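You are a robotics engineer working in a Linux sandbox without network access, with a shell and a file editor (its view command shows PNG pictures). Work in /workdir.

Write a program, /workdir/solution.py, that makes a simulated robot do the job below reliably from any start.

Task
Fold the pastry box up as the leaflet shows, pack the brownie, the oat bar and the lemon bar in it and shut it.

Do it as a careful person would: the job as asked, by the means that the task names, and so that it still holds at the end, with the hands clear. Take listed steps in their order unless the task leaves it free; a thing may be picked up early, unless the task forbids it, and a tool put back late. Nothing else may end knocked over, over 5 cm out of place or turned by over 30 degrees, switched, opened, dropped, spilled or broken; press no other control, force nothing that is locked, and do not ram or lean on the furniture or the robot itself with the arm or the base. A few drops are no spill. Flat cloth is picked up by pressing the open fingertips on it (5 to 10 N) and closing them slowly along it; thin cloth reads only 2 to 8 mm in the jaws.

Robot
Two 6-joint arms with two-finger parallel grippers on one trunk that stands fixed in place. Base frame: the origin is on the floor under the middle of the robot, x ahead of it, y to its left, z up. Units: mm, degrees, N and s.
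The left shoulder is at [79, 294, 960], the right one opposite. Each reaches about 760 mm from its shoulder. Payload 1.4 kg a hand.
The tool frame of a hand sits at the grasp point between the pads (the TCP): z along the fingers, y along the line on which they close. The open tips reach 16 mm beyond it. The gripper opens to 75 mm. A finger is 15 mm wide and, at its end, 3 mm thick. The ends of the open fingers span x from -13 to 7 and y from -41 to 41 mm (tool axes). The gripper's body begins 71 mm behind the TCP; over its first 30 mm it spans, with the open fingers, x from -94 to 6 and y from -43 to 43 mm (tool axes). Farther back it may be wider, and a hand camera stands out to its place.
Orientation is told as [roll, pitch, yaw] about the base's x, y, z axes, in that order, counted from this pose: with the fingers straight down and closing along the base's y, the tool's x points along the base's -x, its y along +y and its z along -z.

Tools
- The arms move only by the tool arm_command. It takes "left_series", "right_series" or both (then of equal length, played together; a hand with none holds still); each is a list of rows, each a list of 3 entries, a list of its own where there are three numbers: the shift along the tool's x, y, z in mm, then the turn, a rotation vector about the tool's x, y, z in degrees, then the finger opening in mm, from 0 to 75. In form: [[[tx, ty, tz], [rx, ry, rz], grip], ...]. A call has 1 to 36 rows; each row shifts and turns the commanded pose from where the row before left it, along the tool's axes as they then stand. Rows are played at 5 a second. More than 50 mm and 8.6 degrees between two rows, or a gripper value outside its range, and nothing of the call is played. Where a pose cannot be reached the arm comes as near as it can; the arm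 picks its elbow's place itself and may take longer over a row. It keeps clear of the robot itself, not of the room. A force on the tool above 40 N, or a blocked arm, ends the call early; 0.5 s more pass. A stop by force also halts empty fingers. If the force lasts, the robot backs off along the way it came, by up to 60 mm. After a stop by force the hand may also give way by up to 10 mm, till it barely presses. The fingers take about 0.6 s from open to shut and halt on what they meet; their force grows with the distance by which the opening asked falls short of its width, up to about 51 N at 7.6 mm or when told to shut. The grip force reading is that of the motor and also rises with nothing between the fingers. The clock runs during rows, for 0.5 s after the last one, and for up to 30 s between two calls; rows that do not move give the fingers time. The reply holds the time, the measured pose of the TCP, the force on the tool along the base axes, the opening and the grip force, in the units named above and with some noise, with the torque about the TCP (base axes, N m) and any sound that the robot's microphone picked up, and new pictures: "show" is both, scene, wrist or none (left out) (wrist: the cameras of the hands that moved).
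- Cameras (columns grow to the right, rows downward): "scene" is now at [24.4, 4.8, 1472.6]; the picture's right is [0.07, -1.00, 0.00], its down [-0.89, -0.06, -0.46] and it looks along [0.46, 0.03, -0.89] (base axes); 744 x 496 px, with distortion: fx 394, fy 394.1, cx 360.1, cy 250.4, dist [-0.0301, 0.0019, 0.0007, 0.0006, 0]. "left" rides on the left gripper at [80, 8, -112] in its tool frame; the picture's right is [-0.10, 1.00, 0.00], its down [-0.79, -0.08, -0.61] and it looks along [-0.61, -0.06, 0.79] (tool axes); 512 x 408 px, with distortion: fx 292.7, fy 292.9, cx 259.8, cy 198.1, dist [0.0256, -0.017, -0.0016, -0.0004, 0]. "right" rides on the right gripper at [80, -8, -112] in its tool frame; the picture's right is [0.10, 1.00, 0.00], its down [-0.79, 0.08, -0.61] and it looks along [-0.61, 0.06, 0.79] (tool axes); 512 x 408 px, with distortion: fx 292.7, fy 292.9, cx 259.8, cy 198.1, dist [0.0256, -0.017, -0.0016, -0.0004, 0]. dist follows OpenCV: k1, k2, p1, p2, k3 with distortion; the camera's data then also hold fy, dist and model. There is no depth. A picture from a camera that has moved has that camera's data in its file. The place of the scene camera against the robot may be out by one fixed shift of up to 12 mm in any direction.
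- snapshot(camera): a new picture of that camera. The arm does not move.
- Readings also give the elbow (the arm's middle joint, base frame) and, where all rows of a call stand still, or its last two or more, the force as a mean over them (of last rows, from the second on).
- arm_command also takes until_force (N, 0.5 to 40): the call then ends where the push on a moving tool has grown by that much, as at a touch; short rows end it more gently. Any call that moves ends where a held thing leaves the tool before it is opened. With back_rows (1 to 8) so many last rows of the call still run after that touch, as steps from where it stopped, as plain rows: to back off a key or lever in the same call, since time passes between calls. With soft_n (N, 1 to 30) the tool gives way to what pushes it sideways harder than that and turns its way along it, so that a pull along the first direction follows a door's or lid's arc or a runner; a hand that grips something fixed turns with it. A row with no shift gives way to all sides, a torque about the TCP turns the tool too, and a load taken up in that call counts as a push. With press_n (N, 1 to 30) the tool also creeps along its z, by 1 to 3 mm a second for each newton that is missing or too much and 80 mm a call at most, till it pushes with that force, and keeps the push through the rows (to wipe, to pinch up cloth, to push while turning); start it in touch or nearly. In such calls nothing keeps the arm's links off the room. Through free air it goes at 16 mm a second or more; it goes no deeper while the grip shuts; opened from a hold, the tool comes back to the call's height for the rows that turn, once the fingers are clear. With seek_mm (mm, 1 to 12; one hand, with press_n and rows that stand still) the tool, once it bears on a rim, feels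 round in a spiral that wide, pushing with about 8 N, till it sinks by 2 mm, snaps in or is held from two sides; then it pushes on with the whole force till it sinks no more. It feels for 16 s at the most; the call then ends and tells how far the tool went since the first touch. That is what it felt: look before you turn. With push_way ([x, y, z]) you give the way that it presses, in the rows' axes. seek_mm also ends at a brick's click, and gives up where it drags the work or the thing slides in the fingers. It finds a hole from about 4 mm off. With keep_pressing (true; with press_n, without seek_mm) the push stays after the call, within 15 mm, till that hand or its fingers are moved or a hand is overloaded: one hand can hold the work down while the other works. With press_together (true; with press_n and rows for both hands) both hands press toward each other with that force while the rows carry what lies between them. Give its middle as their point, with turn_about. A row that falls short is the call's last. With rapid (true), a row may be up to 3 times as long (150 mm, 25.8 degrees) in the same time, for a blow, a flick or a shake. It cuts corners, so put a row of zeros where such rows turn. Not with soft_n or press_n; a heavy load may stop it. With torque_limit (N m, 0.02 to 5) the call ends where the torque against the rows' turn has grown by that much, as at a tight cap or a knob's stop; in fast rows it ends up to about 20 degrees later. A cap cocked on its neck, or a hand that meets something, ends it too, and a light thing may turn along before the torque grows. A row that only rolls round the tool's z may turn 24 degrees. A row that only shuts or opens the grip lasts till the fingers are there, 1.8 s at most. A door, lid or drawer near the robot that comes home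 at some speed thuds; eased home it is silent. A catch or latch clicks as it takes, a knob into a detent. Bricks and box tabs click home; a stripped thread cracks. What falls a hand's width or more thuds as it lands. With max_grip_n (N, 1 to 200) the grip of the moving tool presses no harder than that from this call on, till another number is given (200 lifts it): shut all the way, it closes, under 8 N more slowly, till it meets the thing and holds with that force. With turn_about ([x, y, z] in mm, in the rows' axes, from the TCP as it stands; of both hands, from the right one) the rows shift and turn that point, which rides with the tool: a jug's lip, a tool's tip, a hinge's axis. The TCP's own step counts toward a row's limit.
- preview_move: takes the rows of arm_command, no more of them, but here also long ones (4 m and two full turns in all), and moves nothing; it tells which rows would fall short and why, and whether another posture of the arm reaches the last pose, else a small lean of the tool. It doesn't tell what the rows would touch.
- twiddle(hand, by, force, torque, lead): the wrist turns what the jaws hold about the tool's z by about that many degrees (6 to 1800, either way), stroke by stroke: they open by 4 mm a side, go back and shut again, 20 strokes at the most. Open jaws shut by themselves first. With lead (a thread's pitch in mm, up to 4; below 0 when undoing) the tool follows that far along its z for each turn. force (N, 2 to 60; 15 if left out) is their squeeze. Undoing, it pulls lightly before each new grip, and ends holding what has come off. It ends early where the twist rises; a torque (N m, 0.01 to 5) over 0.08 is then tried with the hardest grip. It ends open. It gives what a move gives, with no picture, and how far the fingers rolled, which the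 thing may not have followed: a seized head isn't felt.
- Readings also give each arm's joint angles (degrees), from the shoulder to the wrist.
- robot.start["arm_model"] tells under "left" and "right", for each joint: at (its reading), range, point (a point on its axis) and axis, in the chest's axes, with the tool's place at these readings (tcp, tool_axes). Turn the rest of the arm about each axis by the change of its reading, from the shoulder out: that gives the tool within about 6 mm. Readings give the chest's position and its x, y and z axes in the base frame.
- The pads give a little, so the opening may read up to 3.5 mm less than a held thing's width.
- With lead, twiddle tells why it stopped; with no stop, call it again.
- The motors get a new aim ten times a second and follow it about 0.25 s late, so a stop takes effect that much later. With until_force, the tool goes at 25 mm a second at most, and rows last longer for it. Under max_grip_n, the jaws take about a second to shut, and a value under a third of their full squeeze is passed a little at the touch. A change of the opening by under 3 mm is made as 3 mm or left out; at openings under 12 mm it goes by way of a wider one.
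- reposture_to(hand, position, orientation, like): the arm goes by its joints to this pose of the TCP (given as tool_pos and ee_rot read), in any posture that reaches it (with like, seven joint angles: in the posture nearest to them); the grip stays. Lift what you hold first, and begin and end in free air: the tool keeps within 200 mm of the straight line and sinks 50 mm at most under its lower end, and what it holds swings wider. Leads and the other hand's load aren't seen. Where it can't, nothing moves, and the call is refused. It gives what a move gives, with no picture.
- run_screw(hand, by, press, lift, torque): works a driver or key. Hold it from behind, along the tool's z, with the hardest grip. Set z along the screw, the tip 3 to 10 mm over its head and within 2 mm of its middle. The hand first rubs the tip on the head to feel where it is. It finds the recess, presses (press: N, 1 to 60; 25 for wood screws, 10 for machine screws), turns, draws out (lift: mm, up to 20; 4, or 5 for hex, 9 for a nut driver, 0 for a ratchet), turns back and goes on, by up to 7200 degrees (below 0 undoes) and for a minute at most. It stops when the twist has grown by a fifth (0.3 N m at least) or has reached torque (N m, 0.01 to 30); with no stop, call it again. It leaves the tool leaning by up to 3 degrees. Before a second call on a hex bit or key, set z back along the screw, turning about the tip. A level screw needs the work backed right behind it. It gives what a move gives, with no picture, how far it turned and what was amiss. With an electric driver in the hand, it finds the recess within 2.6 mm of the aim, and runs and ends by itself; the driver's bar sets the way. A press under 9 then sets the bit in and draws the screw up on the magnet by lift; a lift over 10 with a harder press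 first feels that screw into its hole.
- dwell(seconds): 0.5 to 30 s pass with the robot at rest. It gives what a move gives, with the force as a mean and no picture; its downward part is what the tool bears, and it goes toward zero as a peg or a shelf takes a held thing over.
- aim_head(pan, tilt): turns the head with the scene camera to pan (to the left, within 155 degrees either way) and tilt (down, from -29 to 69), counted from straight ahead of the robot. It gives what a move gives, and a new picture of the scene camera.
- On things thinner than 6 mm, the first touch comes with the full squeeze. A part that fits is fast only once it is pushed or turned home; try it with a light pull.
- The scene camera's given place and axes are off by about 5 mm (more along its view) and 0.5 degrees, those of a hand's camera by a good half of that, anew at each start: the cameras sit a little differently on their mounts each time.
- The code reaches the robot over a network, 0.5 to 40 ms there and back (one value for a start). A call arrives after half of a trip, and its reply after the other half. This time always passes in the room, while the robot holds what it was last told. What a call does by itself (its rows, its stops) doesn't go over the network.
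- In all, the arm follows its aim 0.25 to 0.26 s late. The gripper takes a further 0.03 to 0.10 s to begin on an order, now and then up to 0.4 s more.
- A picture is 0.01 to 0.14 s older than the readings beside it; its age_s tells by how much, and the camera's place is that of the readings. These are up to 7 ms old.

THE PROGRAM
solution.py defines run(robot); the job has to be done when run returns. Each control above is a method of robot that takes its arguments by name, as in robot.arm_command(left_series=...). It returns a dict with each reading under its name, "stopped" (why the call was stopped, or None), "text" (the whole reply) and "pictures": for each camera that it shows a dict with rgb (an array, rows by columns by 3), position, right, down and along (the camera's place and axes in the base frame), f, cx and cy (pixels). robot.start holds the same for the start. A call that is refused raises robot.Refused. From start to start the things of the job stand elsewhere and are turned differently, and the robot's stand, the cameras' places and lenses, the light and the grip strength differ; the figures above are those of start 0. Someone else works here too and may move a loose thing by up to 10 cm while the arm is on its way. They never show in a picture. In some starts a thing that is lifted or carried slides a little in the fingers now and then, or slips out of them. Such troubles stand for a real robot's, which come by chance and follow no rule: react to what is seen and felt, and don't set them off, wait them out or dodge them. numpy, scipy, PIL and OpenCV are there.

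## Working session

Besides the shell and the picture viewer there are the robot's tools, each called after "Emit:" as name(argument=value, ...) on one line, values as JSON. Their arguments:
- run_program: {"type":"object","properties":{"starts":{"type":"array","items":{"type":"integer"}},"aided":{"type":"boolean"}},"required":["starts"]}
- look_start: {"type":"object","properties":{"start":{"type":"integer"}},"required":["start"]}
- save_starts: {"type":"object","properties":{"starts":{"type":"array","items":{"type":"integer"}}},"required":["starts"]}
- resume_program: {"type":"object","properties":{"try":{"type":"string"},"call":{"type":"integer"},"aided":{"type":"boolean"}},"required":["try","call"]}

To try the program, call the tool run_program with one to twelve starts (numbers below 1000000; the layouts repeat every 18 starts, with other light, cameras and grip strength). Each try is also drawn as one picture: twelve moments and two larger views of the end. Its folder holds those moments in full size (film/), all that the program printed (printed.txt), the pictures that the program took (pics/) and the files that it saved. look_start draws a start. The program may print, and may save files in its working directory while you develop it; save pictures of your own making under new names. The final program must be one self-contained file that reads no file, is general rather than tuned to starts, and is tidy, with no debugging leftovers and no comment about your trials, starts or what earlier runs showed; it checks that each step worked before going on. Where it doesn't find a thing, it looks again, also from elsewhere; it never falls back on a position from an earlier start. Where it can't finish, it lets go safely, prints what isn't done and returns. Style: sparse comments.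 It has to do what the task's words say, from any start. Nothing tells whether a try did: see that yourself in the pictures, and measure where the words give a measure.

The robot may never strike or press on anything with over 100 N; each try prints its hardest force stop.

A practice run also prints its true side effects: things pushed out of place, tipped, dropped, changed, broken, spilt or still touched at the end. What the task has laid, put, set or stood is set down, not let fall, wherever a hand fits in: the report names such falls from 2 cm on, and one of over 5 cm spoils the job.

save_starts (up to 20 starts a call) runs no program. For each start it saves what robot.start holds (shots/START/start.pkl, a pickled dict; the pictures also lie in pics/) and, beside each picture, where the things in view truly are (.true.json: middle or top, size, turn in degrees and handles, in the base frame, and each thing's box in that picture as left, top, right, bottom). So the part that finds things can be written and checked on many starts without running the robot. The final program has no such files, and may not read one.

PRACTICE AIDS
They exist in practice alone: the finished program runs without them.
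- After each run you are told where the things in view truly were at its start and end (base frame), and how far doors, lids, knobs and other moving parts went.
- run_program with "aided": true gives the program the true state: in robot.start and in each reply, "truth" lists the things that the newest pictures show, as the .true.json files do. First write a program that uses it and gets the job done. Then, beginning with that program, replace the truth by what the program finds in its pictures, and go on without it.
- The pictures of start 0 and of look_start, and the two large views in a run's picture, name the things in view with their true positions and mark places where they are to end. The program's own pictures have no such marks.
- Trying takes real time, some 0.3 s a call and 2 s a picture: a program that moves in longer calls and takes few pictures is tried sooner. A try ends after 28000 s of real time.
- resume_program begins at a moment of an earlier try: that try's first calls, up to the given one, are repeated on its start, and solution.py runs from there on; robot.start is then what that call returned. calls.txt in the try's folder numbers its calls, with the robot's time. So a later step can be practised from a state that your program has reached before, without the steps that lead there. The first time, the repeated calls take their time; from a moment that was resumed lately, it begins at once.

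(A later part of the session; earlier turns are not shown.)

View /workdir/v/a.png

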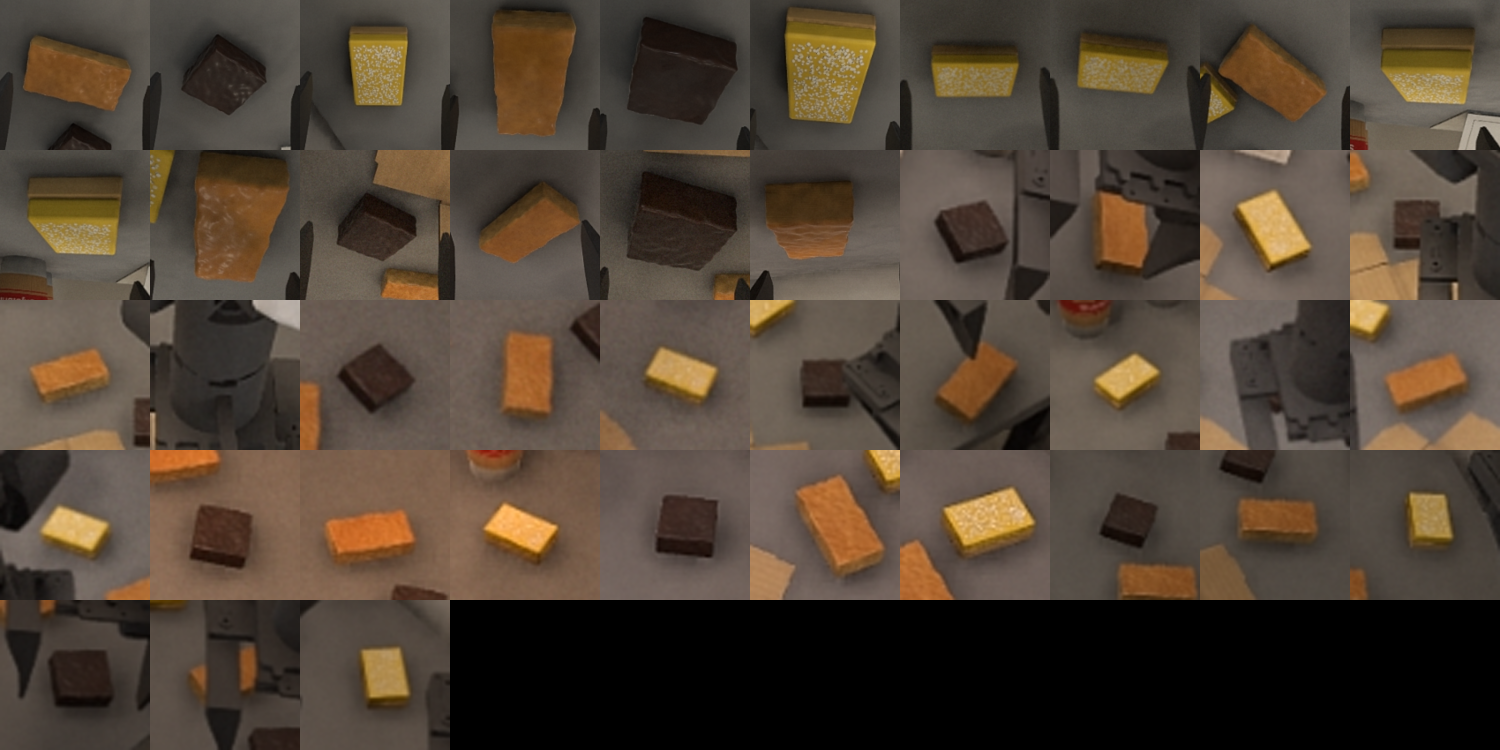

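```bash
cd /workdir; wc -l src/*.py; cat solution.py | head -30; cat src/a_math.py src/b_arm.py
```

```text
   179 src/a_math.py
   116 src/b_arm.py
   194 src/c_box.py
    83 src/d_view.py
   241 src/e_find.py
   359 src/f_rig.py
   265 src/g_survey.py
   217 src/h_cakes.py
   316 src/i_plan.py
   282 src/j_tray.py
   242 src/k_lid.py
    83 src/l_run.py
  2577 total
import sys; sys.path.insert(0,'/workdir')
from dev import *
def run(robot):
    J=resume('085_start3/ck0089',robot); s='left'
    def rep(t,n):
        a=spy(J,n); b=J.robot.truth['pastry box']; T=J.pose(s)
        print(t,a,'box',b['centre'],b['yaw'],b['tilt'],'o %.1f g %.0f'%(J.opening(s),J.squeeze(s)),'lag',origin(T)-origin(J.hands[s].aim),np.round(J.reading[s+'_ft_force']),flush=True)
    st=Fold(J.angles,'far side'); o=(0,-1,0); pose=lambda a:J.box@st.pose(*o,a)
    squeeze_up(J,s,'far side',0,-1)
    J.go(s,J.box@st.pose(*o,90,np.r_[3,8,15,15,15]),6); clamp(J,s,pose(90),'x'); last=90
    for a in (115,130,140,147,154):
        A=np.linspace(last,a,6); J.go(s,up(np.interp(A,(90,120),(0,9)))@pose(A)); rep(a,'far side'); last=a
    J.wait(6); A=np.linspace(154,88,12); J.go(s,up(np.interp(A,(90,120),(0,9)))@pose(A)); J.angles['far side']=84; J.set_grip(s,30); J.withdraw(s,52); J.observe(); rep('set','far side')
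    J.perform(Pinch(J.angles,'near side'))
    st=Pinch(J.angles,'near side')
    play=Rig.play
    def p(x,*a,**k):
        play(x,*a,**k); rep('  ','near side')
    Rig.play=p
    J.perform(st)
    squeeze_up(J,s,'near side',30,1)
    quiet(J)
"""Folds the pastry box as its leaflet shows, packs the three cakes and shuts the lid."""
import contextlib
import copy
import functools
import itertools
import math
import re

import cv2
import numpy as np
from scipy.optimize import least_squares
from scipy.spatial.transform import Rotation

X, Y, Z = np.eye(3)
TABLE = 740.0
CARD = 3.0
SIDE = {'left': 1, 'right': -1}
OTHER = {'left': 'right', 'right': 'left'}


class Failed(Exception):
    pass


# ---------------------------------------------------------------- poses
# Poses are 4 x 4 matrices. Most functions also take arrays of arguments and give arrays of poses.

def vec(*v):
    return np.stack(np.broadcast_arrays(*v), -1).astype(float)


def norm(v):
    return np.linalg.norm(v, axis=-1)


def unit(v):
    return v / norm(v)[..., None]


def sind(a):
    return np.sin(np.radians(a))


def cosd(a):
    return np.cos(np.radians(a))


def atand(y, x):
    return np.degrees(np.arctan2(y, x))


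def wrap(a, period=360):
    return (a + period / 2) % period - period / 2


def frame(p=(0, 0, 0), R=np.eye(3)):
    T = np.zeros(np.broadcast_shapes(np.shape(p)[:-1], R.shape[:-2]) + (4, 4))
    T[..., :3, :3], T[..., :3, 3], T[..., 3, 3] = R, p, 1
    return T


def move(x, y, z):
    return frame(vec(x, y, z))


def turn(axis, deg):
    k = np.cross(np.eye(3), axis)
    deg = np.asarray(deg, float)[..., None, None]
    return frame(R=np.eye(3) + sind(deg) * k + (1 - cosd(deg)) * (k @ k))


def up(height):
    return move(0, 0, height)


def on_table(x, y, yaw, height=0):
    return move(x, y, TABLE + height) @ turn(Z, yaw)


def origin(T):
    return T[..., :3, 3]


def yaw_of(T):
    return atand(T[..., 1, 0], T[..., 0, 0])


def inv(T):
    R = np.swapaxes(T[..., :3, :3], -1, -2)
    return frame(-(R @ T[..., :3, 3:])[..., 0], R)


def apply(T, P):
    P = np.asarray(P, float)
    shift = origin(T)[..., None, :] if P.ndim > 1 and T.ndim > 2 else origin(T)
    return P @ np.swapaxes(T[..., :3, :3], -1, -2) + shift


def rotvec(T):
    return Rotation.from_matrix(T[..., :3, :3]).as_rotvec(degrees=True)


def nudge(x):
    return frame(x[..., :3], Rotation.from_rotvec(x[..., 3:6], degrees=True).as_matrix())


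def twist(T):
    return np.concatenate([origin(T), rotvec(T)], -1)


def blend(A, B, t):
    return A @ nudge(np.asarray(t, float)[..., None] * twist(inv(A) @ B))


def apart(A, B):
    """Distance and angle between two poses."""
    d = twist(inv(A) @ B)
    return norm(d[..., :3]), norm(d[..., 3:])


def steps_between(A, B, step, angle):
    distance, turned = apart(A, B)
    return max(1, math.ceil(max(distance / step, turned / angle) - 1e-9))


def line(A, B, step=20, angle=6):
    n = steps_between(A, B, step, angle)
    return blend(A, B, np.arange(1, n + 1) / n)


def join(*parts):
    """Strings poses and paths together; a path runs along the last axis before the matrices."""
    parts = [T[None] if T.ndim == 2 else T for T in parts]
    batch = np.broadcast_shapes(*(T.shape[:-3] for T in parts))
    return np.concatenate([np.broadcast_to(T, batch + T.shape[-3:]) for T in parts], -3)


def through(keys, rows):
    """Goes from each key (a row of numbers) to the next in so many rows; gives one array a column."""
    keys = np.array(keys, float)
    legs = zip(keys, keys[1:], np.broadcast_to(rows, len(keys) - 1))
    return np.vstack([keys[:1]] + [np.linspace(a, b, n + 1)[1:] for a, b, n in legs]).T


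def combinations(*choices):
    return np.array(list(itertools.product(*choices)), float)


def lattice(x, y, z=0):
    return combinations(x, y, [z])


def search(score, centre, spread, count=200, rounds=8, enough=np.inf):
    """Cross-entropy search for the numbers with the highest score; score takes many rows of them at once."""
    rng = np.random.default_rng(0)
    pool = centre + np.asarray(spread) * rng.normal(size=(2 * count, len(spread)))
    pool[0] = centre
    scores = score(pool)
    for _ in range(rounds):
        best = np.argsort(-scores)[:count // 8]
        pool, scores = pool[best], scores[best]
        if scores[0] >= enough:
            break
        a, b, c = (pool[rng.integers(len(pool), size=count)] for _ in range(3))
        new = a + 0.55 * (b - c) + 0.25 * pool.std(0) * rng.normal(size=a.shape)
        pool, scores = np.vstack([pool, new]), np.r_[scores, score(new)]
    return pool[scores.argmax()], scores.max()


def solve(errors, spread, soft, start=None, rounds=4):
    """Robust Gauss-Newton fit; spread is how far each unknown is expected to lie from zero."""
    spread = np.asarray(spread, float)
    x = np.zeros(len(spread)) if start is None else np.array(start, float)
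    for _ in range(rounds):
        e = errors(x)
        J = np.array([(errors(x + d) - e) / 1e-3 for d in np.eye(len(x)) * 1e-3]).T
        w = 1 / (1 + (e / soft) ** 2) ** 2 / (4 * soft) ** 2
        x = x - np.linalg.solve(J.T @ (J * w[:, None]) + np.diag(spread ** -2), J.T @ (w * e) + x / spread ** 2)
    return x
# ---------------------------------------------------------------- the arms

DOWN = np.diag([-1.0, 1, -1, 1])
JOINT_LO = vec(-148, -88, 30, -88, 2, -118)
JOINT_HI = vec(173, 118, 175, 88, 178, 118)
JOINT_GIVE = vec(0.3, 0.19, 0.24, 3.0, 3.3, 4.0)  # degrees for each N m
UPPER, FORE, FORE_BEND = 264.0, math.hypot(245, 60), atand(60, 245)
TIP = vec(1.5, 0, 16)
TOE = vec(7, 0, 16)


def attitude(yaw, pitch=0, roll=0):
    """Fingers down and the camera behind, heading yaw; pitch swings the tips ahead, roll to the left."""
    return turn(Z, yaw) @ turn(Y, -pitch) @ turn(X, roll) @ DOWN


def tip_at(p, yaw, pitch=0, roll=0, point=TIP):
    return frame(p) @ attitude(yaw, pitch, roll) @ frame(-point)


def back_off(T, distance):
    return T @ move(0, 0, -np.asarray(distance, float))


def shoulder_of(side):
    return vec(60, 300 * SIDE[side], 960)


def heading(side, p):
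    d = p - shoulder_of(side)
    return atand(d[..., 1], d[..., 0])


def skeleton(side, q):
    """The tool's pose and the places of shoulder, elbow and both wrist joints."""
    s = SIDE[side]
    q0, q1, q2, q3, q4, q5 = np.moveaxis(q, -1, 0)[..., None]
    out = X * cosd(q0) - Y * s * sind(q0)
    across = Y * cosd(q0) + X * s * sind(q0)
    shoulder = shoulder_of(side) + 20 * out
    elbow = shoulder + UPPER * (out * sind(q1) + Z * cosd(q1))
    a = q1 + q2 - FORE_BEND
    wrist = elbow + FORE * (out * sind(a) + Z * cosd(a))
    a = q1 + q2 + q3
    link, x0 = out * sind(a) + Z * cosd(a), out * cosd(a) - Z * sind(a)
    z = link * sind(q4) - s * across * cosd(q4)
    y0 = link * s * cosd(q4) + across * sind(q4)
    x, y = x0 * cosd(q5) - s * y0 * sind(q5), s * x0 * sind(q5) + y0 * cosd(q5)
    knuckle = wrist + 74 * link
    return frame(knuckle + 44 * x + 166.3 * z, np.stack([x, y, z], -1)), (shoulder, elbow, wrist, knuckle, x0, across)


def joints_for(side, T):
    """Joint angles for a tool pose; out of reach, the elbow's angle lies below its range."""
    s = SIDE[side]
    x, z = T[..., :3, 0], T[..., :3, 2]
    w = origin(T) - 44 * x - 166.3 * z - shoulder_of(side)
    az = atand(w[..., 1], w[..., 0])
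    c, n = cosd(az), sind(az)
    x_out, x_across = x[..., 0] * c + x[..., 1] * n, x[..., 1] * c - x[..., 0] * n
    z_out, z_across = z[..., 0] * c + z[..., 1] * n, z[..., 1] * c - z[..., 0] * n
    pitch = wrap(atand(-z[..., 2], z_out) - 90) + 90
    swing = np.degrees(np.arcsin(np.clip(z_across, -1, 1)))
    r, h = np.hypot(w[..., 0], w[..., 1]) - 20 - 74 * cosd(pitch), w[..., 2] + 74 * sind(pitch)
    stretch = (r * r + h * h - UPPER ** 2 - FORE ** 2) / (2 * UPPER * FORE)
    bend = np.degrees(np.arccos(np.clip(stretch, -1, 1)))
    q1 = atand(r, h) - atand(FORE * sind(bend), UPPER + FORE * cosd(bend))
    q2 = bend + FORE_BEND
    roll = atand(x_across * cosd(swing) - (x_out * cosd(pitch) - x[..., 2] * sind(pitch)) * sind(swing),
                 -x_out * sind(pitch) - x[..., 2] * cosd(pitch))
    return vec(-s * az, q1, q2 - 80 * np.maximum(stretch - 1, 0), pitch + 90 - q1 - q2, 90 + s * swing, -s * roll)


def slack(q):
    """Degrees that the tightest joint has left."""
    return np.minimum(q - JOINT_LO, JOINT_HI - q).min(-1)


def gravity_levers(side, q):
    """The weight's torque on each joint, in N m."""
    T, (shoulder, elbow, wrist, knuckle, x0, across) = skeleton(side, q)
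    masses = [(12, (shoulder + elbow) / 2), (10, (elbow + wrist) / 2), (5, knuckle), (9, apply(T, (-40, 0, -105)))]
    pivots = [(shoulder, across), (elbow, across), (wrist, across), (knuckle, -SIDE[side] * x0)]
    torque = np.zeros(q.shape)
    for i, (p, axis) in enumerate(pivots):
        moment = sum(m * (c - p) for m, c in masses[i:])
        torque[..., i + 1] = (moment[..., 0] * axis[..., 1] - moment[..., 1] * axis[..., 0]) / 1000
    return torque


# Spheres (x, y, z, radius) that cover the hand, in the tool frame; a finger's y counts from its pad.
FINGER = np.array([(1.5, 1, 12, 4), (-4, 2, 2, 7), (-1, 3, -12, 8), (-20, 3, -10, 8), (-3, 7, -30, 10), (-22, 7, -27, 10),
                   (-42, 7, -24, 10), (-7, 11, -54, 14), (-40, 11, -52, 14), (-62, 10, -42, 12), (-80, 11, -60, 14)], float)
PALM = np.array([(x, y, -86, 22) for x in (-13, -43, -73) for y in (-23, 23)]
                + [(-43, 0, z, 31) for z in (-110, -140, -170)] + [(-80, 0, -108, 18)]
                + [(10, 0, -125, 9), (35, 0, -125, 9), (60, 0, -125, 9), (87, 8, -121, 15), (87, -8, -121, 15)], float)
HAND = np.vstack([np.repeat(FINGER, 2, 0) * np.tile([(1, 1, 1, 1), (1, -1, 1, 1)], (len(FINGER), 1)), PALM])
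JAW = np.r_[np.tile([0.5, -0.5], len(FINGER)), np.zeros(len(PALM))]
TIPS, FINGERS = 4, 2 * len(FINGER)
RADII = np.r_[HAND[:, 3], 42, 36, 44, 38, 38, 40, 52, 56, 56, 42, 42]


def arm_spheres(side, q, opening):
    """Centres of the spheres that cover a hand and its arm, fingertips first."""
    T, (shoulder, elbow, wrist, knuckle, x0, across) = skeleton(side, q)
    bulge = elbow + 60 * (sind(FORE_BEND) * (wrist - elbow) + cosd(FORE_BEND) * np.cross(wrist - elbow, across)) / FORE
    links = [knuckle - 60 * x0, knuckle] + [wrist + t * (bulge - wrist) for t in (0, 0.18, 0.36, 0.54, 0.74, 0.95)]
    links += [shoulder + t * (elbow - shoulder) for t in (1, 0.72, 0.48)]
    hand = apply(T, HAND[:, :3] + (np.asarray(opening, float)[..., None] * JAW)[..., None] * Y)
    return np.concatenate([hand, np.stack(links, -2)], -2)


def arm_gap(a, b):
    """How far two arms keep from each other."""
    squares = (a * a).sum(-1)[..., None] + (b * b).sum(-1)[..., None, :] - 2 * a @ np.swapaxes(b, -1, -2)
    return (np.sqrt(np.maximum(squares, 0)) - RADII[:, None] - RADII).min((-1, -2))
```

```bash
cd /workdir; cat src/c_box.py src/d_view.py
```

```text
# ---------------------------------------------------------------- the box
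# The box frame stands on the table under the base's middle, with y toward the lid.

def mirrored(half):
    return half + [(-x, y) for x, y in half[::-1]]


class Panel:
    """A panel in its own frame: x along its crease, y out over it, z = 0 in the middle of the card."""

    def __init__(self, parent, at, facing, outline):
        self.parent = parent
        self.seat = move(*at, 0 if parent else CARD / 2) @ turn(Z, facing)
        outline = np.array(outline, np.float32)
        if cv2.contourArea(outline, oriented=True) < 0:
            outline = outline[::-1].copy()
        self.outline = np.c_[outline, np.zeros(len(outline))]
        self.low, self.high = self.outline.min(0) - Z * CARD / 2, self.outline.max(0) + Z * CARD / 2
        self.reach = self.high[1]
        hull = cv2.convexHull(outline)[:, 0].astype(float)
        self.normals = unit(np.roll(hull, -1, 0) - hull)[:, ::-1] * (1, -1)
        self.limits = (hull * self.normals).sum(1)

    def holds(self, P):
        return (P[..., :2] @ self.normals.T <= self.limits).all(-1)


def all_panels():
    panels = {
        'base': Panel(None, (0, 0), 0, mirrored([(91.3, -96.7), (91.3, 96.7)])),
        'front': Panel('base', (0, -96.7), 180, mirrored([(92.8, 0), (92.8, 55.3)])),
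        'top': Panel('front', (0, 55.3), 0, mirrored([(88.5, 0), (88.5, 6.5)])),
        'inner': Panel('top', (0, 6.5), 0, mirrored([(88.5, 0), (85.7, 53.5), (70, 53.5), (68, 56.5), (36, 56.5), (34, 53.5)])),
        'back': Panel('base', (0, 96.7), 0, mirrored([(91.5, 0), (91.5, 55.2)])),
        'lid': Panel('back', (0, 55.2), 0, mirrored([(86.8, 0), (86.8, 182.1)])),
        'flap': Panel('lid', (0, 182.1), 0, mirrored([(82.8, 0), (71.2, 47.6)]))}
    for name, s in (('near', -1), ('far', 1)):
        panels[name + ' side'] = Panel('base', (s * 91.3, 0), -90 * s, mirrored([(93.5, 0), (93.5, 55.3)]))
        for ear, t, end in (('front', s, 59.9), ('back', -s, 58.2)):
            corners = [(3.2, 0), (53.3, 0), (53.3, 38.5), (44, end), (3.2, end)]
            panels[f'{name} {ear} ear'] = Panel(name + ' side', (t * 93.5, 0), -90 * t, [(-t * x, y) for x, y in corners])
        corners = [(3.1, 0), (8.4, 11.8), (18.3, 24), (35.5, 36.2), (57.6, 47.4), (158.1, 47.4), (176.5, 0)]
        panels[name + ' wing'] = Panel('lid', (s * 86.8, 0), -90 * s, [(-s * x, y) for x, y in corners])
    return panels


PANELS = all_panels()
NAMES = list(PANELS)


def tipped(tilt):
    """The tray tipped over its front edge."""
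    return move(0, -98.2, 0) @ turn(X, tilt) @ move(0, 98.2, 0)


def unfold(angles):
    """Each panel's pose in the box frame."""
    poses = {None: tipped(angles.get('tilt', 0))}
    for name, panel in PANELS.items():
        poses[name] = poses[panel.parent] @ panel.seat @ turn(X, angles.get(name, 0))
    del poses[None]
    return poses


SIDES = ('far side', 'near side')
EARS = ('far front ear', 'near front ear', 'far back ear', 'near back ear')
FRONT_PANELS = ('front', 'top', 'inner', *EARS[:2])
WALLS = FRONT_PANELS + SIDES + EARS[2:]
WINGS = ('near wing', 'far wing')
LID_PANELS = ('lid', 'flap', *WINGS)


def locked(angles):
    return angles.get('top', 0) == 90


def hinge(angles, name):
    return unfold({**angles, name: 0})[name]


def with_children(names):
    family = set(names)
    for name, panel in PANELS.items():
        if panel.parent in family:
            family.add(name)
    return family


class Marks:
    """Points on panels, each with the direction across the edge or line that it lies on."""

    def __init__(self, segments, spacing=4):
        rows = []
        for name, a, b in segments:
            way = unit(np.subtract(b, a, dtype=float))
            for t in np.arange(2.5, math.dist(a, b) - 2.4, spacing):
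                rows.append((NAMES.index(name), *(a + t * way), 0, 1, way[1], -way[0], 0, 0, 0, 0, 1, 0))
        rows = np.array(rows)
        self.panel, self.local = rows[:, 0].astype(int), rows[:, 1:].reshape(-1, 3, 4)

    def placed(self, angles, pick=slice(None)):
        """The points, their directions and their panels' normals, in the box frame."""
        poses = np.array(list(unfold(angles).values()))
        return np.einsum('nij,nkj->kni', poses[self.panel[pick], :3], self.local[pick])


EDGES = Marks([(name, a[:2], b[:2]) for name, p in PANELS.items() for a, b in zip(p.outline, np.roll(p.outline, -1, 0))])


def blank_lines():
    """Slots, slits and creases, each in the frame of the panel that has to lie flat for it to show as a dark line."""
    flat = unfold({})
    for end, s in (('near', -1), ('far', 1)):
        for name, x0, y0, x1, y1 in (
                ('base', 36, -90, 70, -90), ('front', 0, -96.8, 88, -96.8), ('back', 0, 96.7, 88, 96.7), ('lid', 0, 151.9, 84, 151.9),
                ('flap', 0, 334, 80, 334), (end + ' side', 91.3, -85, 91.3, 85), (end + ' wing', 86.8, 165, 86.8, 325),
                (end + ' front ear', 93.6, -97, 93.6, -149), (end + ' front ear', 98, -93.5, 143, -93.5),
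                (end + ' back ear', 93.2, 97, 93.2, 147), (end + ' back ear', 98, 93.4, 143, 93.4)):
            yield name, *apply(inv(flat[name]), [(s * x0, y0, 0), (s * x1, y1, 0)])[:, :2]


LINES = Marks(blank_lines())


def lying(angles):
    return set(NAMES) - with_children(name for name, angle in angles.items() if abs(angle) > 3)


def surface(angles, spacing=25):
    """Points all over the card, in the box frame."""
    points = [EDGES.placed(angles, slice(None, None, spacing // 4))[0]]
    for name, T in unfold(angles).items():
        panel = PANELS[name]
        grid = lattice(*(np.arange(a + 2, b, 1.6 * spacing) for a, b in zip(panel.low[:2], panel.high)))
        points.append(apply(T, np.vstack([panel.outline, grid[panel.holds(grid)]])))
    return np.vstack(points)


def card_distance(eye, rays, angles):
    """How far along each ray from eye (box frame) it first meets the card."""
    first = np.full(len(rays), np.inf)
    for name, T in unfold(angles).items():
        start, way = apply(inv(T), eye), rays @ T[:3, :3]
        for face in (CARD / 2, -CARD / 2):
            t = (face - start[2]) / np.where(abs(way[:, 2]) < 1e-9, 1e-9, way[:, 2])
            hit = (t > 0) & PANELS[name].holds(start + t[:, None] * way)
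            first = np.where(hit, np.minimum(first, t), first)
    return first


CAKES = {'brownie': vec(55, 55, 24), 'oat bar': vec(85, 45, 22), 'lemon bar': vec(70, 45, 21)}


# ---------------------------------------------------------------- the room

class Block:
    def __init__(self, T, low, high):
        self.T, self.into, self.low, self.high = T, inv(T), np.array(low, float), np.array(high, float)

    def distance(self, P):
        """Signed distance of points from the block."""
        beyond = abs(apply(self.into, P) - (self.high + self.low) / 2) - (self.high - self.low) / 2
        x, y, z = np.moveaxis(beyond, -1, 0)
        deepest = np.maximum(np.maximum(x, y), z)
        return np.where(deepest < 0, deepest, np.sqrt(np.maximum(x, 0) ** 2 + np.maximum(y, 0) ** 2 + np.maximum(z, 0) ** 2))

    def hides(self, eye, P, rim=0):
        start = apply(self.into, eye)
        way = apply(self.into, P) - start + 1e-9
        a, b = (self.low - rim - start) / way, (self.high + rim - start) / way
        return np.minimum(a, b).max(-1).clip(0) < np.maximum(a, b).min(-1).clip(None, 1)


CHEST = Block(np.eye(4), (-100, -382, 797), (169, 382, 862))
NECK = Block(np.eye(4), (-70, -60, 860), (65, 60, 1600))
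SHOULDERS = {side: Block(frame(shoulder_of(side)), (-48, -48, -100), (48, 48, 90)) for side in SIDE}
TABLE_SIZE = vec(1100, 700)
LEAFLET_SIZE, LEAFLET_LEAN = vec(420, 316), 33


def furniture(table):
    """What stands round the table, whose frame has x along its near edge to the right and y away from that edge."""
    half = TABLE_SIZE[0] / 2
    return [Block(table, (half, -2000, -700), (half + 500, 2000, 1500)),
            Block(table, (-half - 900, -2000, -700), (-half - 20, 2000, 330)),
            Block(table, (-half, 470, -100), (half, 1000, 150))]


def leaflet_block(foot):
    return Block(foot @ turn(X, 90 - LEAFLET_LEAN), (-LEAFLET_SIZE[0] / 2, 0, -150), (LEAFLET_SIZE[0] / 2, LEAFLET_SIZE[1], 0))


def cake_block(name, T):
    return Block(T, CAKES[name] * (-0.5, -0.5, 0), CAKES[name] * (0.5, 0.5, 1))
# ---------------------------------------------------------------- pictures

class View:
    """A picture with its lens. T is the camera's pose, good to slop pixels; arms may hide things."""

    def __init__(self, picture):
        self.rgb = np.asarray(picture['rgb'])
        axes = np.array([picture['right'], picture['down'], picture['along']], float).T
        self.T = self.told = frame(picture['position'], Rotation.from_matrix(axes).as_matrix())
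        self.K = np.array([[picture['f'], 0, picture['cx']],
                           [0, picture.get('fy', picture['f']), picture['cy']], [0, 0, 1]], float)
        self.D = np.array(picture.get('dist', np.zeros(5)), float)
        self.colour = cv2.GaussianBlur(self.rgb.astype(np.float32), (0, 0), 0.8) + 1
        self.red = np.ascontiguousarray(self.colour[..., 0])
        self.warm = self.red - self.colour[..., 2]
        self.tint = np.log(self.red / self.colour[..., 2])
        self.arms, self.read, self.slop = [], None, 1

    def pixels(self, P, T=None):
        Q = apply(inv(self.T if T is None else T), P)
        depth = np.maximum(Q[..., 2], 1e-3)
        x, y = np.clip(Q[..., 0] / depth, -1.6, 1.6), np.clip(Q[..., 1] / depth, -1.6, 1.6)
        r = x * x + y * y
        k1, k2, p1, p2, k3 = self.D
        f = 1 + r * (k1 + r * (k2 + r * k3))
        u = x * f + 2 * p1 * x * y + p2 * (r + 2 * x * x)
        v = y * f + p1 * (r + 2 * y * y) + 2 * p2 * x * y
        return vec(self.K[0, 0] * u + self.K[0, 2], self.K[1, 1] * v + self.K[1, 2])

    def rays(self, uv, T=None):
        flat = cv2.undistortPoints(np.asarray(uv, float).reshape(-1, 1, 2), self.K, self.D).reshape(-1, 2)
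        return unit(np.c_[flat, np.ones(len(flat))] @ (self.T if T is None else T)[:3, :3].T)

    def inside(self, uv, border=5):
        return ((uv > border) & (uv < np.array(self.rgb.shape[1::-1]) - 1 - border)).all(-1)

    def sees(self, P):
        """Which points lie in the picture and are not hidden by the robot."""
        eye = origin(self.T)
        hidden = CHEST.hides(eye, P, 10)
        for centres in self.arms:
            hidden = hidden | hidden_by(centres, eye, P)
        return self.inside(self.pixels(P)) & ~hidden


def hidden_by(centres, eye, P):
    radii = 1.05 * RADII + 4
    outside = norm(centres - eye) > radii + 15
    c, radii = centres[outside] - eye, radii[outside]
    along = unit(P - eye) @ c.T
    return ((norm(c) ** 2 - along ** 2 < radii ** 2) & (along > 0) & (along < norm(P - eye)[..., None] + radii)).any(-1)


def sample(image, uv):
    flat = np.asarray(uv, np.float32).reshape(-1, 2)
    padded = np.resize(flat, (len(flat) // 1000 + 1, 1000, 2))
    values = cv2.remap(image, padded, None, cv2.INTER_LINEAR, borderMode=cv2.BORDER_REPLICATE)
    return values.reshape((-1,) + image.shape[2:])[:len(flat)].reshape(np.shape(uv)[:-1] + image.shape[2:])


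class Plan:
    """The room at one height as the views show it from above; colours are logarithms."""
    CELL = 4.0

    def __init__(self, views, height=0):
        x, y = np.meshgrid(np.arange(-400, 1300, self.CELL), np.arange(-1000, 1300, self.CELL))
        self.points = vec(x, y, TABLE + height)
        self.seen, colour = np.zeros(x.shape, bool), np.ones(x.shape + (3,), np.float32)
        for view in views:
            new = ~self.seen & view.inside(view.pixels(self.points))
            new[new] = view.sees(self.points[new])
            colour[new] = sample(view.colour, view.pixels(self.points[new]))
            self.seen |= new
        self.shade = shade_of(colour)

    def read(self, image, P):
        return sample(image.astype(np.float32), (P[..., :2] - self.points[0, 0, :2]) / self.CELL)


def shade_of(colour):
    """Brightness, red against blue and red against green."""
    red, green, blue = np.moveaxis(np.log(colour), -1, 0)
    return vec(red, red - blue, red - green)
```

```bash
cd /workdir; cat src/e_find.py
```

```text
# ---------------------------------------------------------------- finding the box

def find_box(views, angles, guess=None):
    """The box's pose, from laying its outline over the card's colour as seen from above."""
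    plan = Plan(views)
    light, tint = plan.shade[..., 0], plan.shade[..., 1]
    near = plan.seen & (norm(plan.points - (400, 0, TABLE)) < 380) & (light > 3.9)
    grey, brown = np.percentile(tint[near], [25, 93])
    card = np.clip((tint - grey) / (brown - grey), 0, 1)
    card[light < np.median(light[near & (card > 0.8)]) - 0.9] = 0.2
    card = np.where(plan.seen, card - 0.35, 0).astype(np.float32)
    eye, half = origin(views[0].T), 115
    centre = vec(400, 0, TABLE) if guess is None else origin(guess)
    far = norm(plan.points - centre)[half:-half, half:-half] > (450 if guess is None else 180)
    peaks = []
    for yaw in np.arange(0, 360, 3) if guess is None else yaw_of(guess) + np.arange(-45, 46, 3):
        shape = np.zeros((2 * half + 1,) * 2, np.uint8)
        for name, T in unfold(angles).items():
            P = apply(on_table(*centre[:2], yaw) @ T, PANELS[name].outline)
            P = eye + (P - eye) * (TABLE - eye[2]) / (P[:, 2:] - eye[2])
            cv2.fillPoly(shape, [np.round((P - centre)[:, :2] / plan.CELL + half).astype(np.int32)], 1)
        ring = cv2.dilate(shape, np.ones((13, 13), np.uint8)) - shape
        score = cv2.matchTemplate(card, (shape / shape.sum() - ring / ring.sum()).astype(np.float32), cv2.TM_CCORR)
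        score[far] = -1
        _, peak, _, (i, j) = cv2.minMaxLoc(score)
        peaks.append((peak, *plan.points[j + half, i + half, :2], yaw))
    fits = []
    while peaks and len(fits) < 4:
        _, x, y, yaw = max(peaks)
        fits.append(fit_box(views[:1], on_table(x, y, yaw), angles, reaches=(12, 8, 4, 3)))
        peaks = [peak for peak in peaks if abs(wrap(peak[3] - yaw)) > 20]
    return max(fits, key=lambda fit: fit[2] - 0.3 * fit[3])[0]


class Match:
    """Where the box's outline (and the lines on its lying panels) show within reach pixels of where they are expected.

    T is the camera's pose in the box frame.
    """

    def __init__(self, view, T, angles, reach, lines=False, names=NAMES):
        self.view, self.expected, self.parts = view, 0, []
        self.steps = np.arange(-reach, reach + 0.01, 0.5)
        for marks, panels in (EDGES, names), (LINES, lying(angles) if lines else ()):
            pick = np.flatnonzero(np.isin(marks.panel, [NAMES.index(n) for n in panels]))
            P, out, normal = marks.placed(angles, pick)
            seen = view.sees(apply(view.T @ inv(T), P)) & view.inside(view.pixels(P, T), 6)
            if seen.sum() > 2:
                self.add(marks, T, angles, pick[seen], P[seen], out[seen], normal[seen])

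    def add(self, marks, T, angles, pick, P, out, normal):
        view = self.view
        uv = view.pixels(P, T)
        along = view.pixels(P + np.cross(normal, out), T) - uv
        n = unit(along[:, ::-1] * (1, -1) + 1e-9)
        scale = ((view.pixels(P + out, T) - uv) * n).sum(1)
        n *= np.where(scale < 0, -1, 1)[:, None]
        lift = np.full(len(P), CARD / 2)
        if marks is EDGES:
            lift *= np.sign(((view.pixels(P + normal, T) - uv) * n).sum(1))
        uv = view.pixels(P + lift[:, None] * normal, T)
        if marks is EDGES:
            def covered(d):
                return np.isfinite(card_distance(origin(T), view.rays(uv + d * n, T), angles))

            keep = ~covered(1.5) & ~covered(4) & ~covered(8) & covered(-3)
            pick, lift, uv, n, along = (a[keep] for a in (pick, lift, uv, n, along))
            self.expected += len(pick)
            gain, least = self.edge_gain(uv, n), 0.2
        else:
            bare = card_distance(origin(T), unit(P - origin(T)), angles) > norm(P - origin(T)) - 6
            gain, least = self.line_gain(uv, n, np.maximum(2.5, 4 * abs(scale))[:, None]) * bare[:, None], 0.025
        k, i = gain.argmax(1), np.arange(len(pick))
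        ok = (gain[i, k] > least) & (k > 0) & (k < len(self.steps) - 1)
        k = np.clip(k, 1, len(self.steps) - 2)
        a, b, c = gain[i, k - 1], gain[i, k], gain[i, k + 1]
        found = uv + n * (self.steps[k] + 0.25 * (a - c) / np.minimum(a - 2 * b + c, -1e-6))[:, None]
        weight = np.sqrt(np.minimum(norm(along) / 0.5, 1)) * (1 if marks is EDGES else 0.5)
        self.parts.append((marks, pick[ok], lift[ok], found[ok], n[ok] * weight[ok, None]))

    def profile(self, image, uv, n, offset):
        return sample(image, uv[:, None] + (self.steps + offset)[..., None] * n[:, None])

    def edge_gain(self, uv, n):
        (warm_in, warm_out), (red_in, red_out), (tint_in, tint_out) = (
            [self.profile(image, uv, n, s * d) for s in (-1, 1)]
            for image, d in ((self.view.warm, 1), (self.view.red, 3), (self.view.tint, 3)))
        return (warm_in - warm_out) / (0.35 * red_in + 8) * (red_out > 0.3 * red_in) * (tint_in - tint_out > 0.22)

    def line_gain(self, uv, n, width):
        left, a, b, c, right = (self.profile(self.view.red, uv, n, d * width) for d in (-1, -0.25, 0, 0.25, 1))
        tint = np.minimum(*(self.profile(self.view.tint, uv, n, d * width) for d in (-1, 1)))
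        on_card = tint > np.median(sample(self.view.tint, uv)) - 0.2
        return ((left + right) / 2 - (a + b + c) / 3) / (np.minimum(left, right) + 1) * on_card

    def errors(self, T, angles):
        errors = [np.zeros(0)]
        for marks, pick, lift, found, n in self.parts:
            P, _, normal = marks.placed(angles, pick)
            errors.append(((self.view.pixels(P + lift[:, None] * normal, T) - found) * n).sum(1))
        return np.concatenate(errors)


def fit_box(views, box, angles, loose=None, spread=(30, 30, 10), reaches=(8, 5, 3, 3)):
    """Fits the box's place and the loose angles (name: how far off it may be) to the views.

    Gives the pose, the angles, and how many of the outline's points agree and were to be seen.
    """
    loose = loose or {}

    def state(x):
        changed = {name: angles.get(name, 0) + d for name, d in zip(loose, x[3:])}
        return move(x[0], x[1], 0) @ box @ turn(Z, x[2]), {**angles, **changed}

    def errors(x):
        pose, folds = state(x)
        return np.concatenate([m.errors(inv(pose) @ m.view.T, folds) / m.view.slop for m in matches])

    x = np.zeros(3 + len(loose))
    for reach in reaches:
        pose, folds = state(x)
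        matches = [Match(v, inv(pose) @ v.T, folds, reach * v.slop) for v in views]
        x = solve(errors, np.r_[spread, list(loose.values())], reach / 4, x)
    return *state(x), int((abs(errors(x)) < 1.3).sum()), sum(m.expected for m in matches)


def best_angles(views, box, angles, name, spread):
    """Sets one angle to what the views bear out most, within twice its spread."""
    def support(change):
        folds = {**angles, name: angles.get(name, 0) + change}
        matches = [Match(v, inv(box) @ v.T, folds, 4 * v.slop, names=with_children([name])) for v in views]
        errors = np.concatenate([m.errors(inv(box) @ m.view.T, folds) / m.view.slop for m in matches])
        return np.exp(-(errors / 2.5) ** 2).sum() - 0.3 * sum(m.expected for m in matches) - 3 * (change / spread) ** 2

    return {**angles, name: angles.get(name, 0) + max(np.arange(-2 * spread, 2 * spread + 1, 4), key=support)}


def locate_camera(view, T, angles, reaches=(28, 28, 14, 7, 3)):
    """The camera's pose over the box from the guess T, the whitening matrix of its error, and the number of points used."""
    x, firm = np.zeros(6), lying(angles).union(WALLS if locked(angles) else ())
    for reach in reaches:
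        match = Match(view, T @ nudge(x), angles, reach, True, firm)
        x = solve(lambda y: match.errors(T @ nudge(y), angles), [12] * 3 + [4] * 3, reach / 4, x)
    T = T @ nudge(x)
    e = match.errors(T, angles)
    J = np.array([(match.errors(T @ nudge(d), angles) - e) / 1e-3 for d in np.eye(6) * 1e-3]).T[abs(e) < 0.7]
    cover = np.linalg.inv(J.T @ J / 0.8 ** 2 + 1e-4 * np.eye(6))
    if view.read is not None:
        cover += np.diag([0.45 ** 2] * 3 + [0.12 ** 2] * 3)
    return T, np.linalg.inv(np.linalg.cholesky(cover)), len(J)


# ---------------------------------------------------------------- finding the other things

def near_to(shade, wanted, tolerance):
    return np.exp(-0.5 * (((shade - wanted) / tolerance) ** 2).sum(-1) ** 2)


def find_table(plan, box):
    """The table's frame and the shade of its top."""
    P = apply(inv(box), plan.points)
    beside = np.maximum(abs(P[..., 0]) - 147, abs(P[..., 1] - 85) - 297)
    close = plan.seen & (beside > -20) & (beside < 60)
    ring = plan.shade[close]
    grey = ring[near_to(ring[::5, None], ring[::5], (0.15, 0.03, 0.02)).sum(1).argmax() * 5]
    shade = cv2.GaussianBlur(plan.shade, (0, 0), 1)
    even = (np.hypot(*np.gradient(shade[..., 0])) < 0.022) & (near_to(shade, grey, (0.32, 0.05, 0.035)) > 0.4)
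    _, parts = cv2.connectedComponents(cv2.erode((even & plan.seen).astype(np.uint8), None), connectivity=4)
    top = cv2.dilate((np.isin(parts, parts[close]) & (parts > 0)).astype(np.float32), None, iterations=3)
    known = cv2.erode((plan.seen & (beside > 0)).astype(np.float32), None, iterations=3)
    top, other = cv2.blur(top, (3, 3)), cv2.blur(known * (1 - top), (3, 3))
    w, d = TABLE_SIZE
    corners = np.array([(-w / 2, 0), (w / 2, 0), (w / 2, d), (-w / 2, d)])
    rim = Marks([('base', a, b) for a, b in zip(corners, np.roll(corners, -1, 0))], 25).local[..., :3]
    area = lattice(np.arange(-w / 2 + 40, w / 2, 85), np.arange(40, d, 88))

    def score(x, band=9):
        T = on_table(*x.T)
        inner, outer = (apply(T, rim[:, 0] + s * band * rim[:, 1]) for s in (-1, 1))
        edges = plan.read(top, inner) * (plan.read(other, outer) - plan.read(top, outer))
        return edges.sum(1) + plan.read(top, apply(T, area)).sum(1)

    found = []
    for yaw in yaw_of(box) - 90 + np.arange(-48, 49, 3):
        x = apply(on_table(*origin(box)[:2], yaw), lattice(np.arange(-300, 300, 20), np.arange(-380, -40, 20)))
        x[:, 2] = yaw
        scores = score(x, 18)
        found.append((scores.max(), *x[scores.argmax()]))
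    return on_table(*search(score, max(found)[1:], (12, 12, 2), 150)[0]), grey


def find_leaflet(plan, eye, table, grey):
    """The frame at the middle of the leaflet's foot."""
    d = plan.shade - grey
    white = np.clip((d[..., 0] - 0.25) / 0.2, 0, 1) * (d[..., 1] < 0.2)
    worth = np.where(plan.seen, white - 0.5, 0)
    x, y, _ = lattice(np.arange(-236, 237, 8), np.arange(-28, 150, 8)).T
    depth = np.minimum(LEAFLET_SIZE[0] / 2 - abs(x), y)
    x, y, sign = (a[depth < 30] for a in (x, y, np.sign(depth)))
    face = apply(turn(X, 90 - LEAFLET_LEAN), vec(x, y, 0))

    def pose(x):
        return table @ move(x[..., 0], x[..., 1], 0) @ turn(Z, x[..., 2])

    def score(x):
        P = apply(pose(x), face)
        return plan.read(worth, eye + (P - eye) * (TABLE - eye[2]) / (P[..., 2:] - eye[2])) @ sign

    return pose(search(score, vec(0, 420, 0), (70, 45, 9), 400, 14)[0])


CAKE_SHADES = {'brownie': ((-0.6, 0.36, 0.25), (0.45, 0.22, 0.13)), 'oat bar': ((0.35, 1.1, 0.4), (0.55, 0.38, 0.15)),
               'lemon bar': ((0.6, 0.55, 0.1), (0.45, 0.28, 0.055))}


def find_cake(views, name, grey, allowed, floor=0):
    """The pose of a cake's foot and how well its colour fills that place; allowed tells where it may lie."""
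    size = CAKES[name]
    plan = Plan(views, floor + 0.7 * size[2])
    like = near_to(plan.shade - grey, *CAKE_SHADES[name]) * plan.seen * allowed(plan.points)
    blob = cv2.blur(like, (9, 9)) - 0.7 * cv2.blur(like, (31, 31))
    centre = plan.points[np.unravel_index(blob.argmax(), blob.shape)]
    view = max(views, key=lambda v: v.sees(centre + lattice((-35, 0, 35), (-35, 0, 35))).sum())
    P = centre + lattice(np.arange(-80, 81, 2.5), np.arange(-80, 81, 2.5))
    P = P[view.sees(P)]
    worth = likeness(view, P, name, grey) - 0.3

    def inside(x):
        block = inv(on_table(*x.T, floor + size[2] / 2))
        start = apply(block, origin(view.T))[:, None]
        way = apply(block, P) - start + 1e-9
        a, b = (-size / 2 - start) / way, (size / 2 - start) / way
        return np.clip((np.maximum(a, b).min(-1) - np.minimum(a, b).max(-1)) * norm(way) / 4 + 0.5, 0, 1)

    x, _ = search(lambda x: inside(x) @ worth, vec(*centre[:2], 0), (8, 8, 50), 60, 12)
    filled = inside(x[None])[0] @ (worth + 0.3) * 2.5 ** 2 / (size[0] * size[1])
    return on_table(*x, floor), filled


def likeness(view, P, name, grey):
    return near_to(shade_of(sample(view.colour, view.pixels(P))) - grey, *CAKE_SHADES[name])
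```

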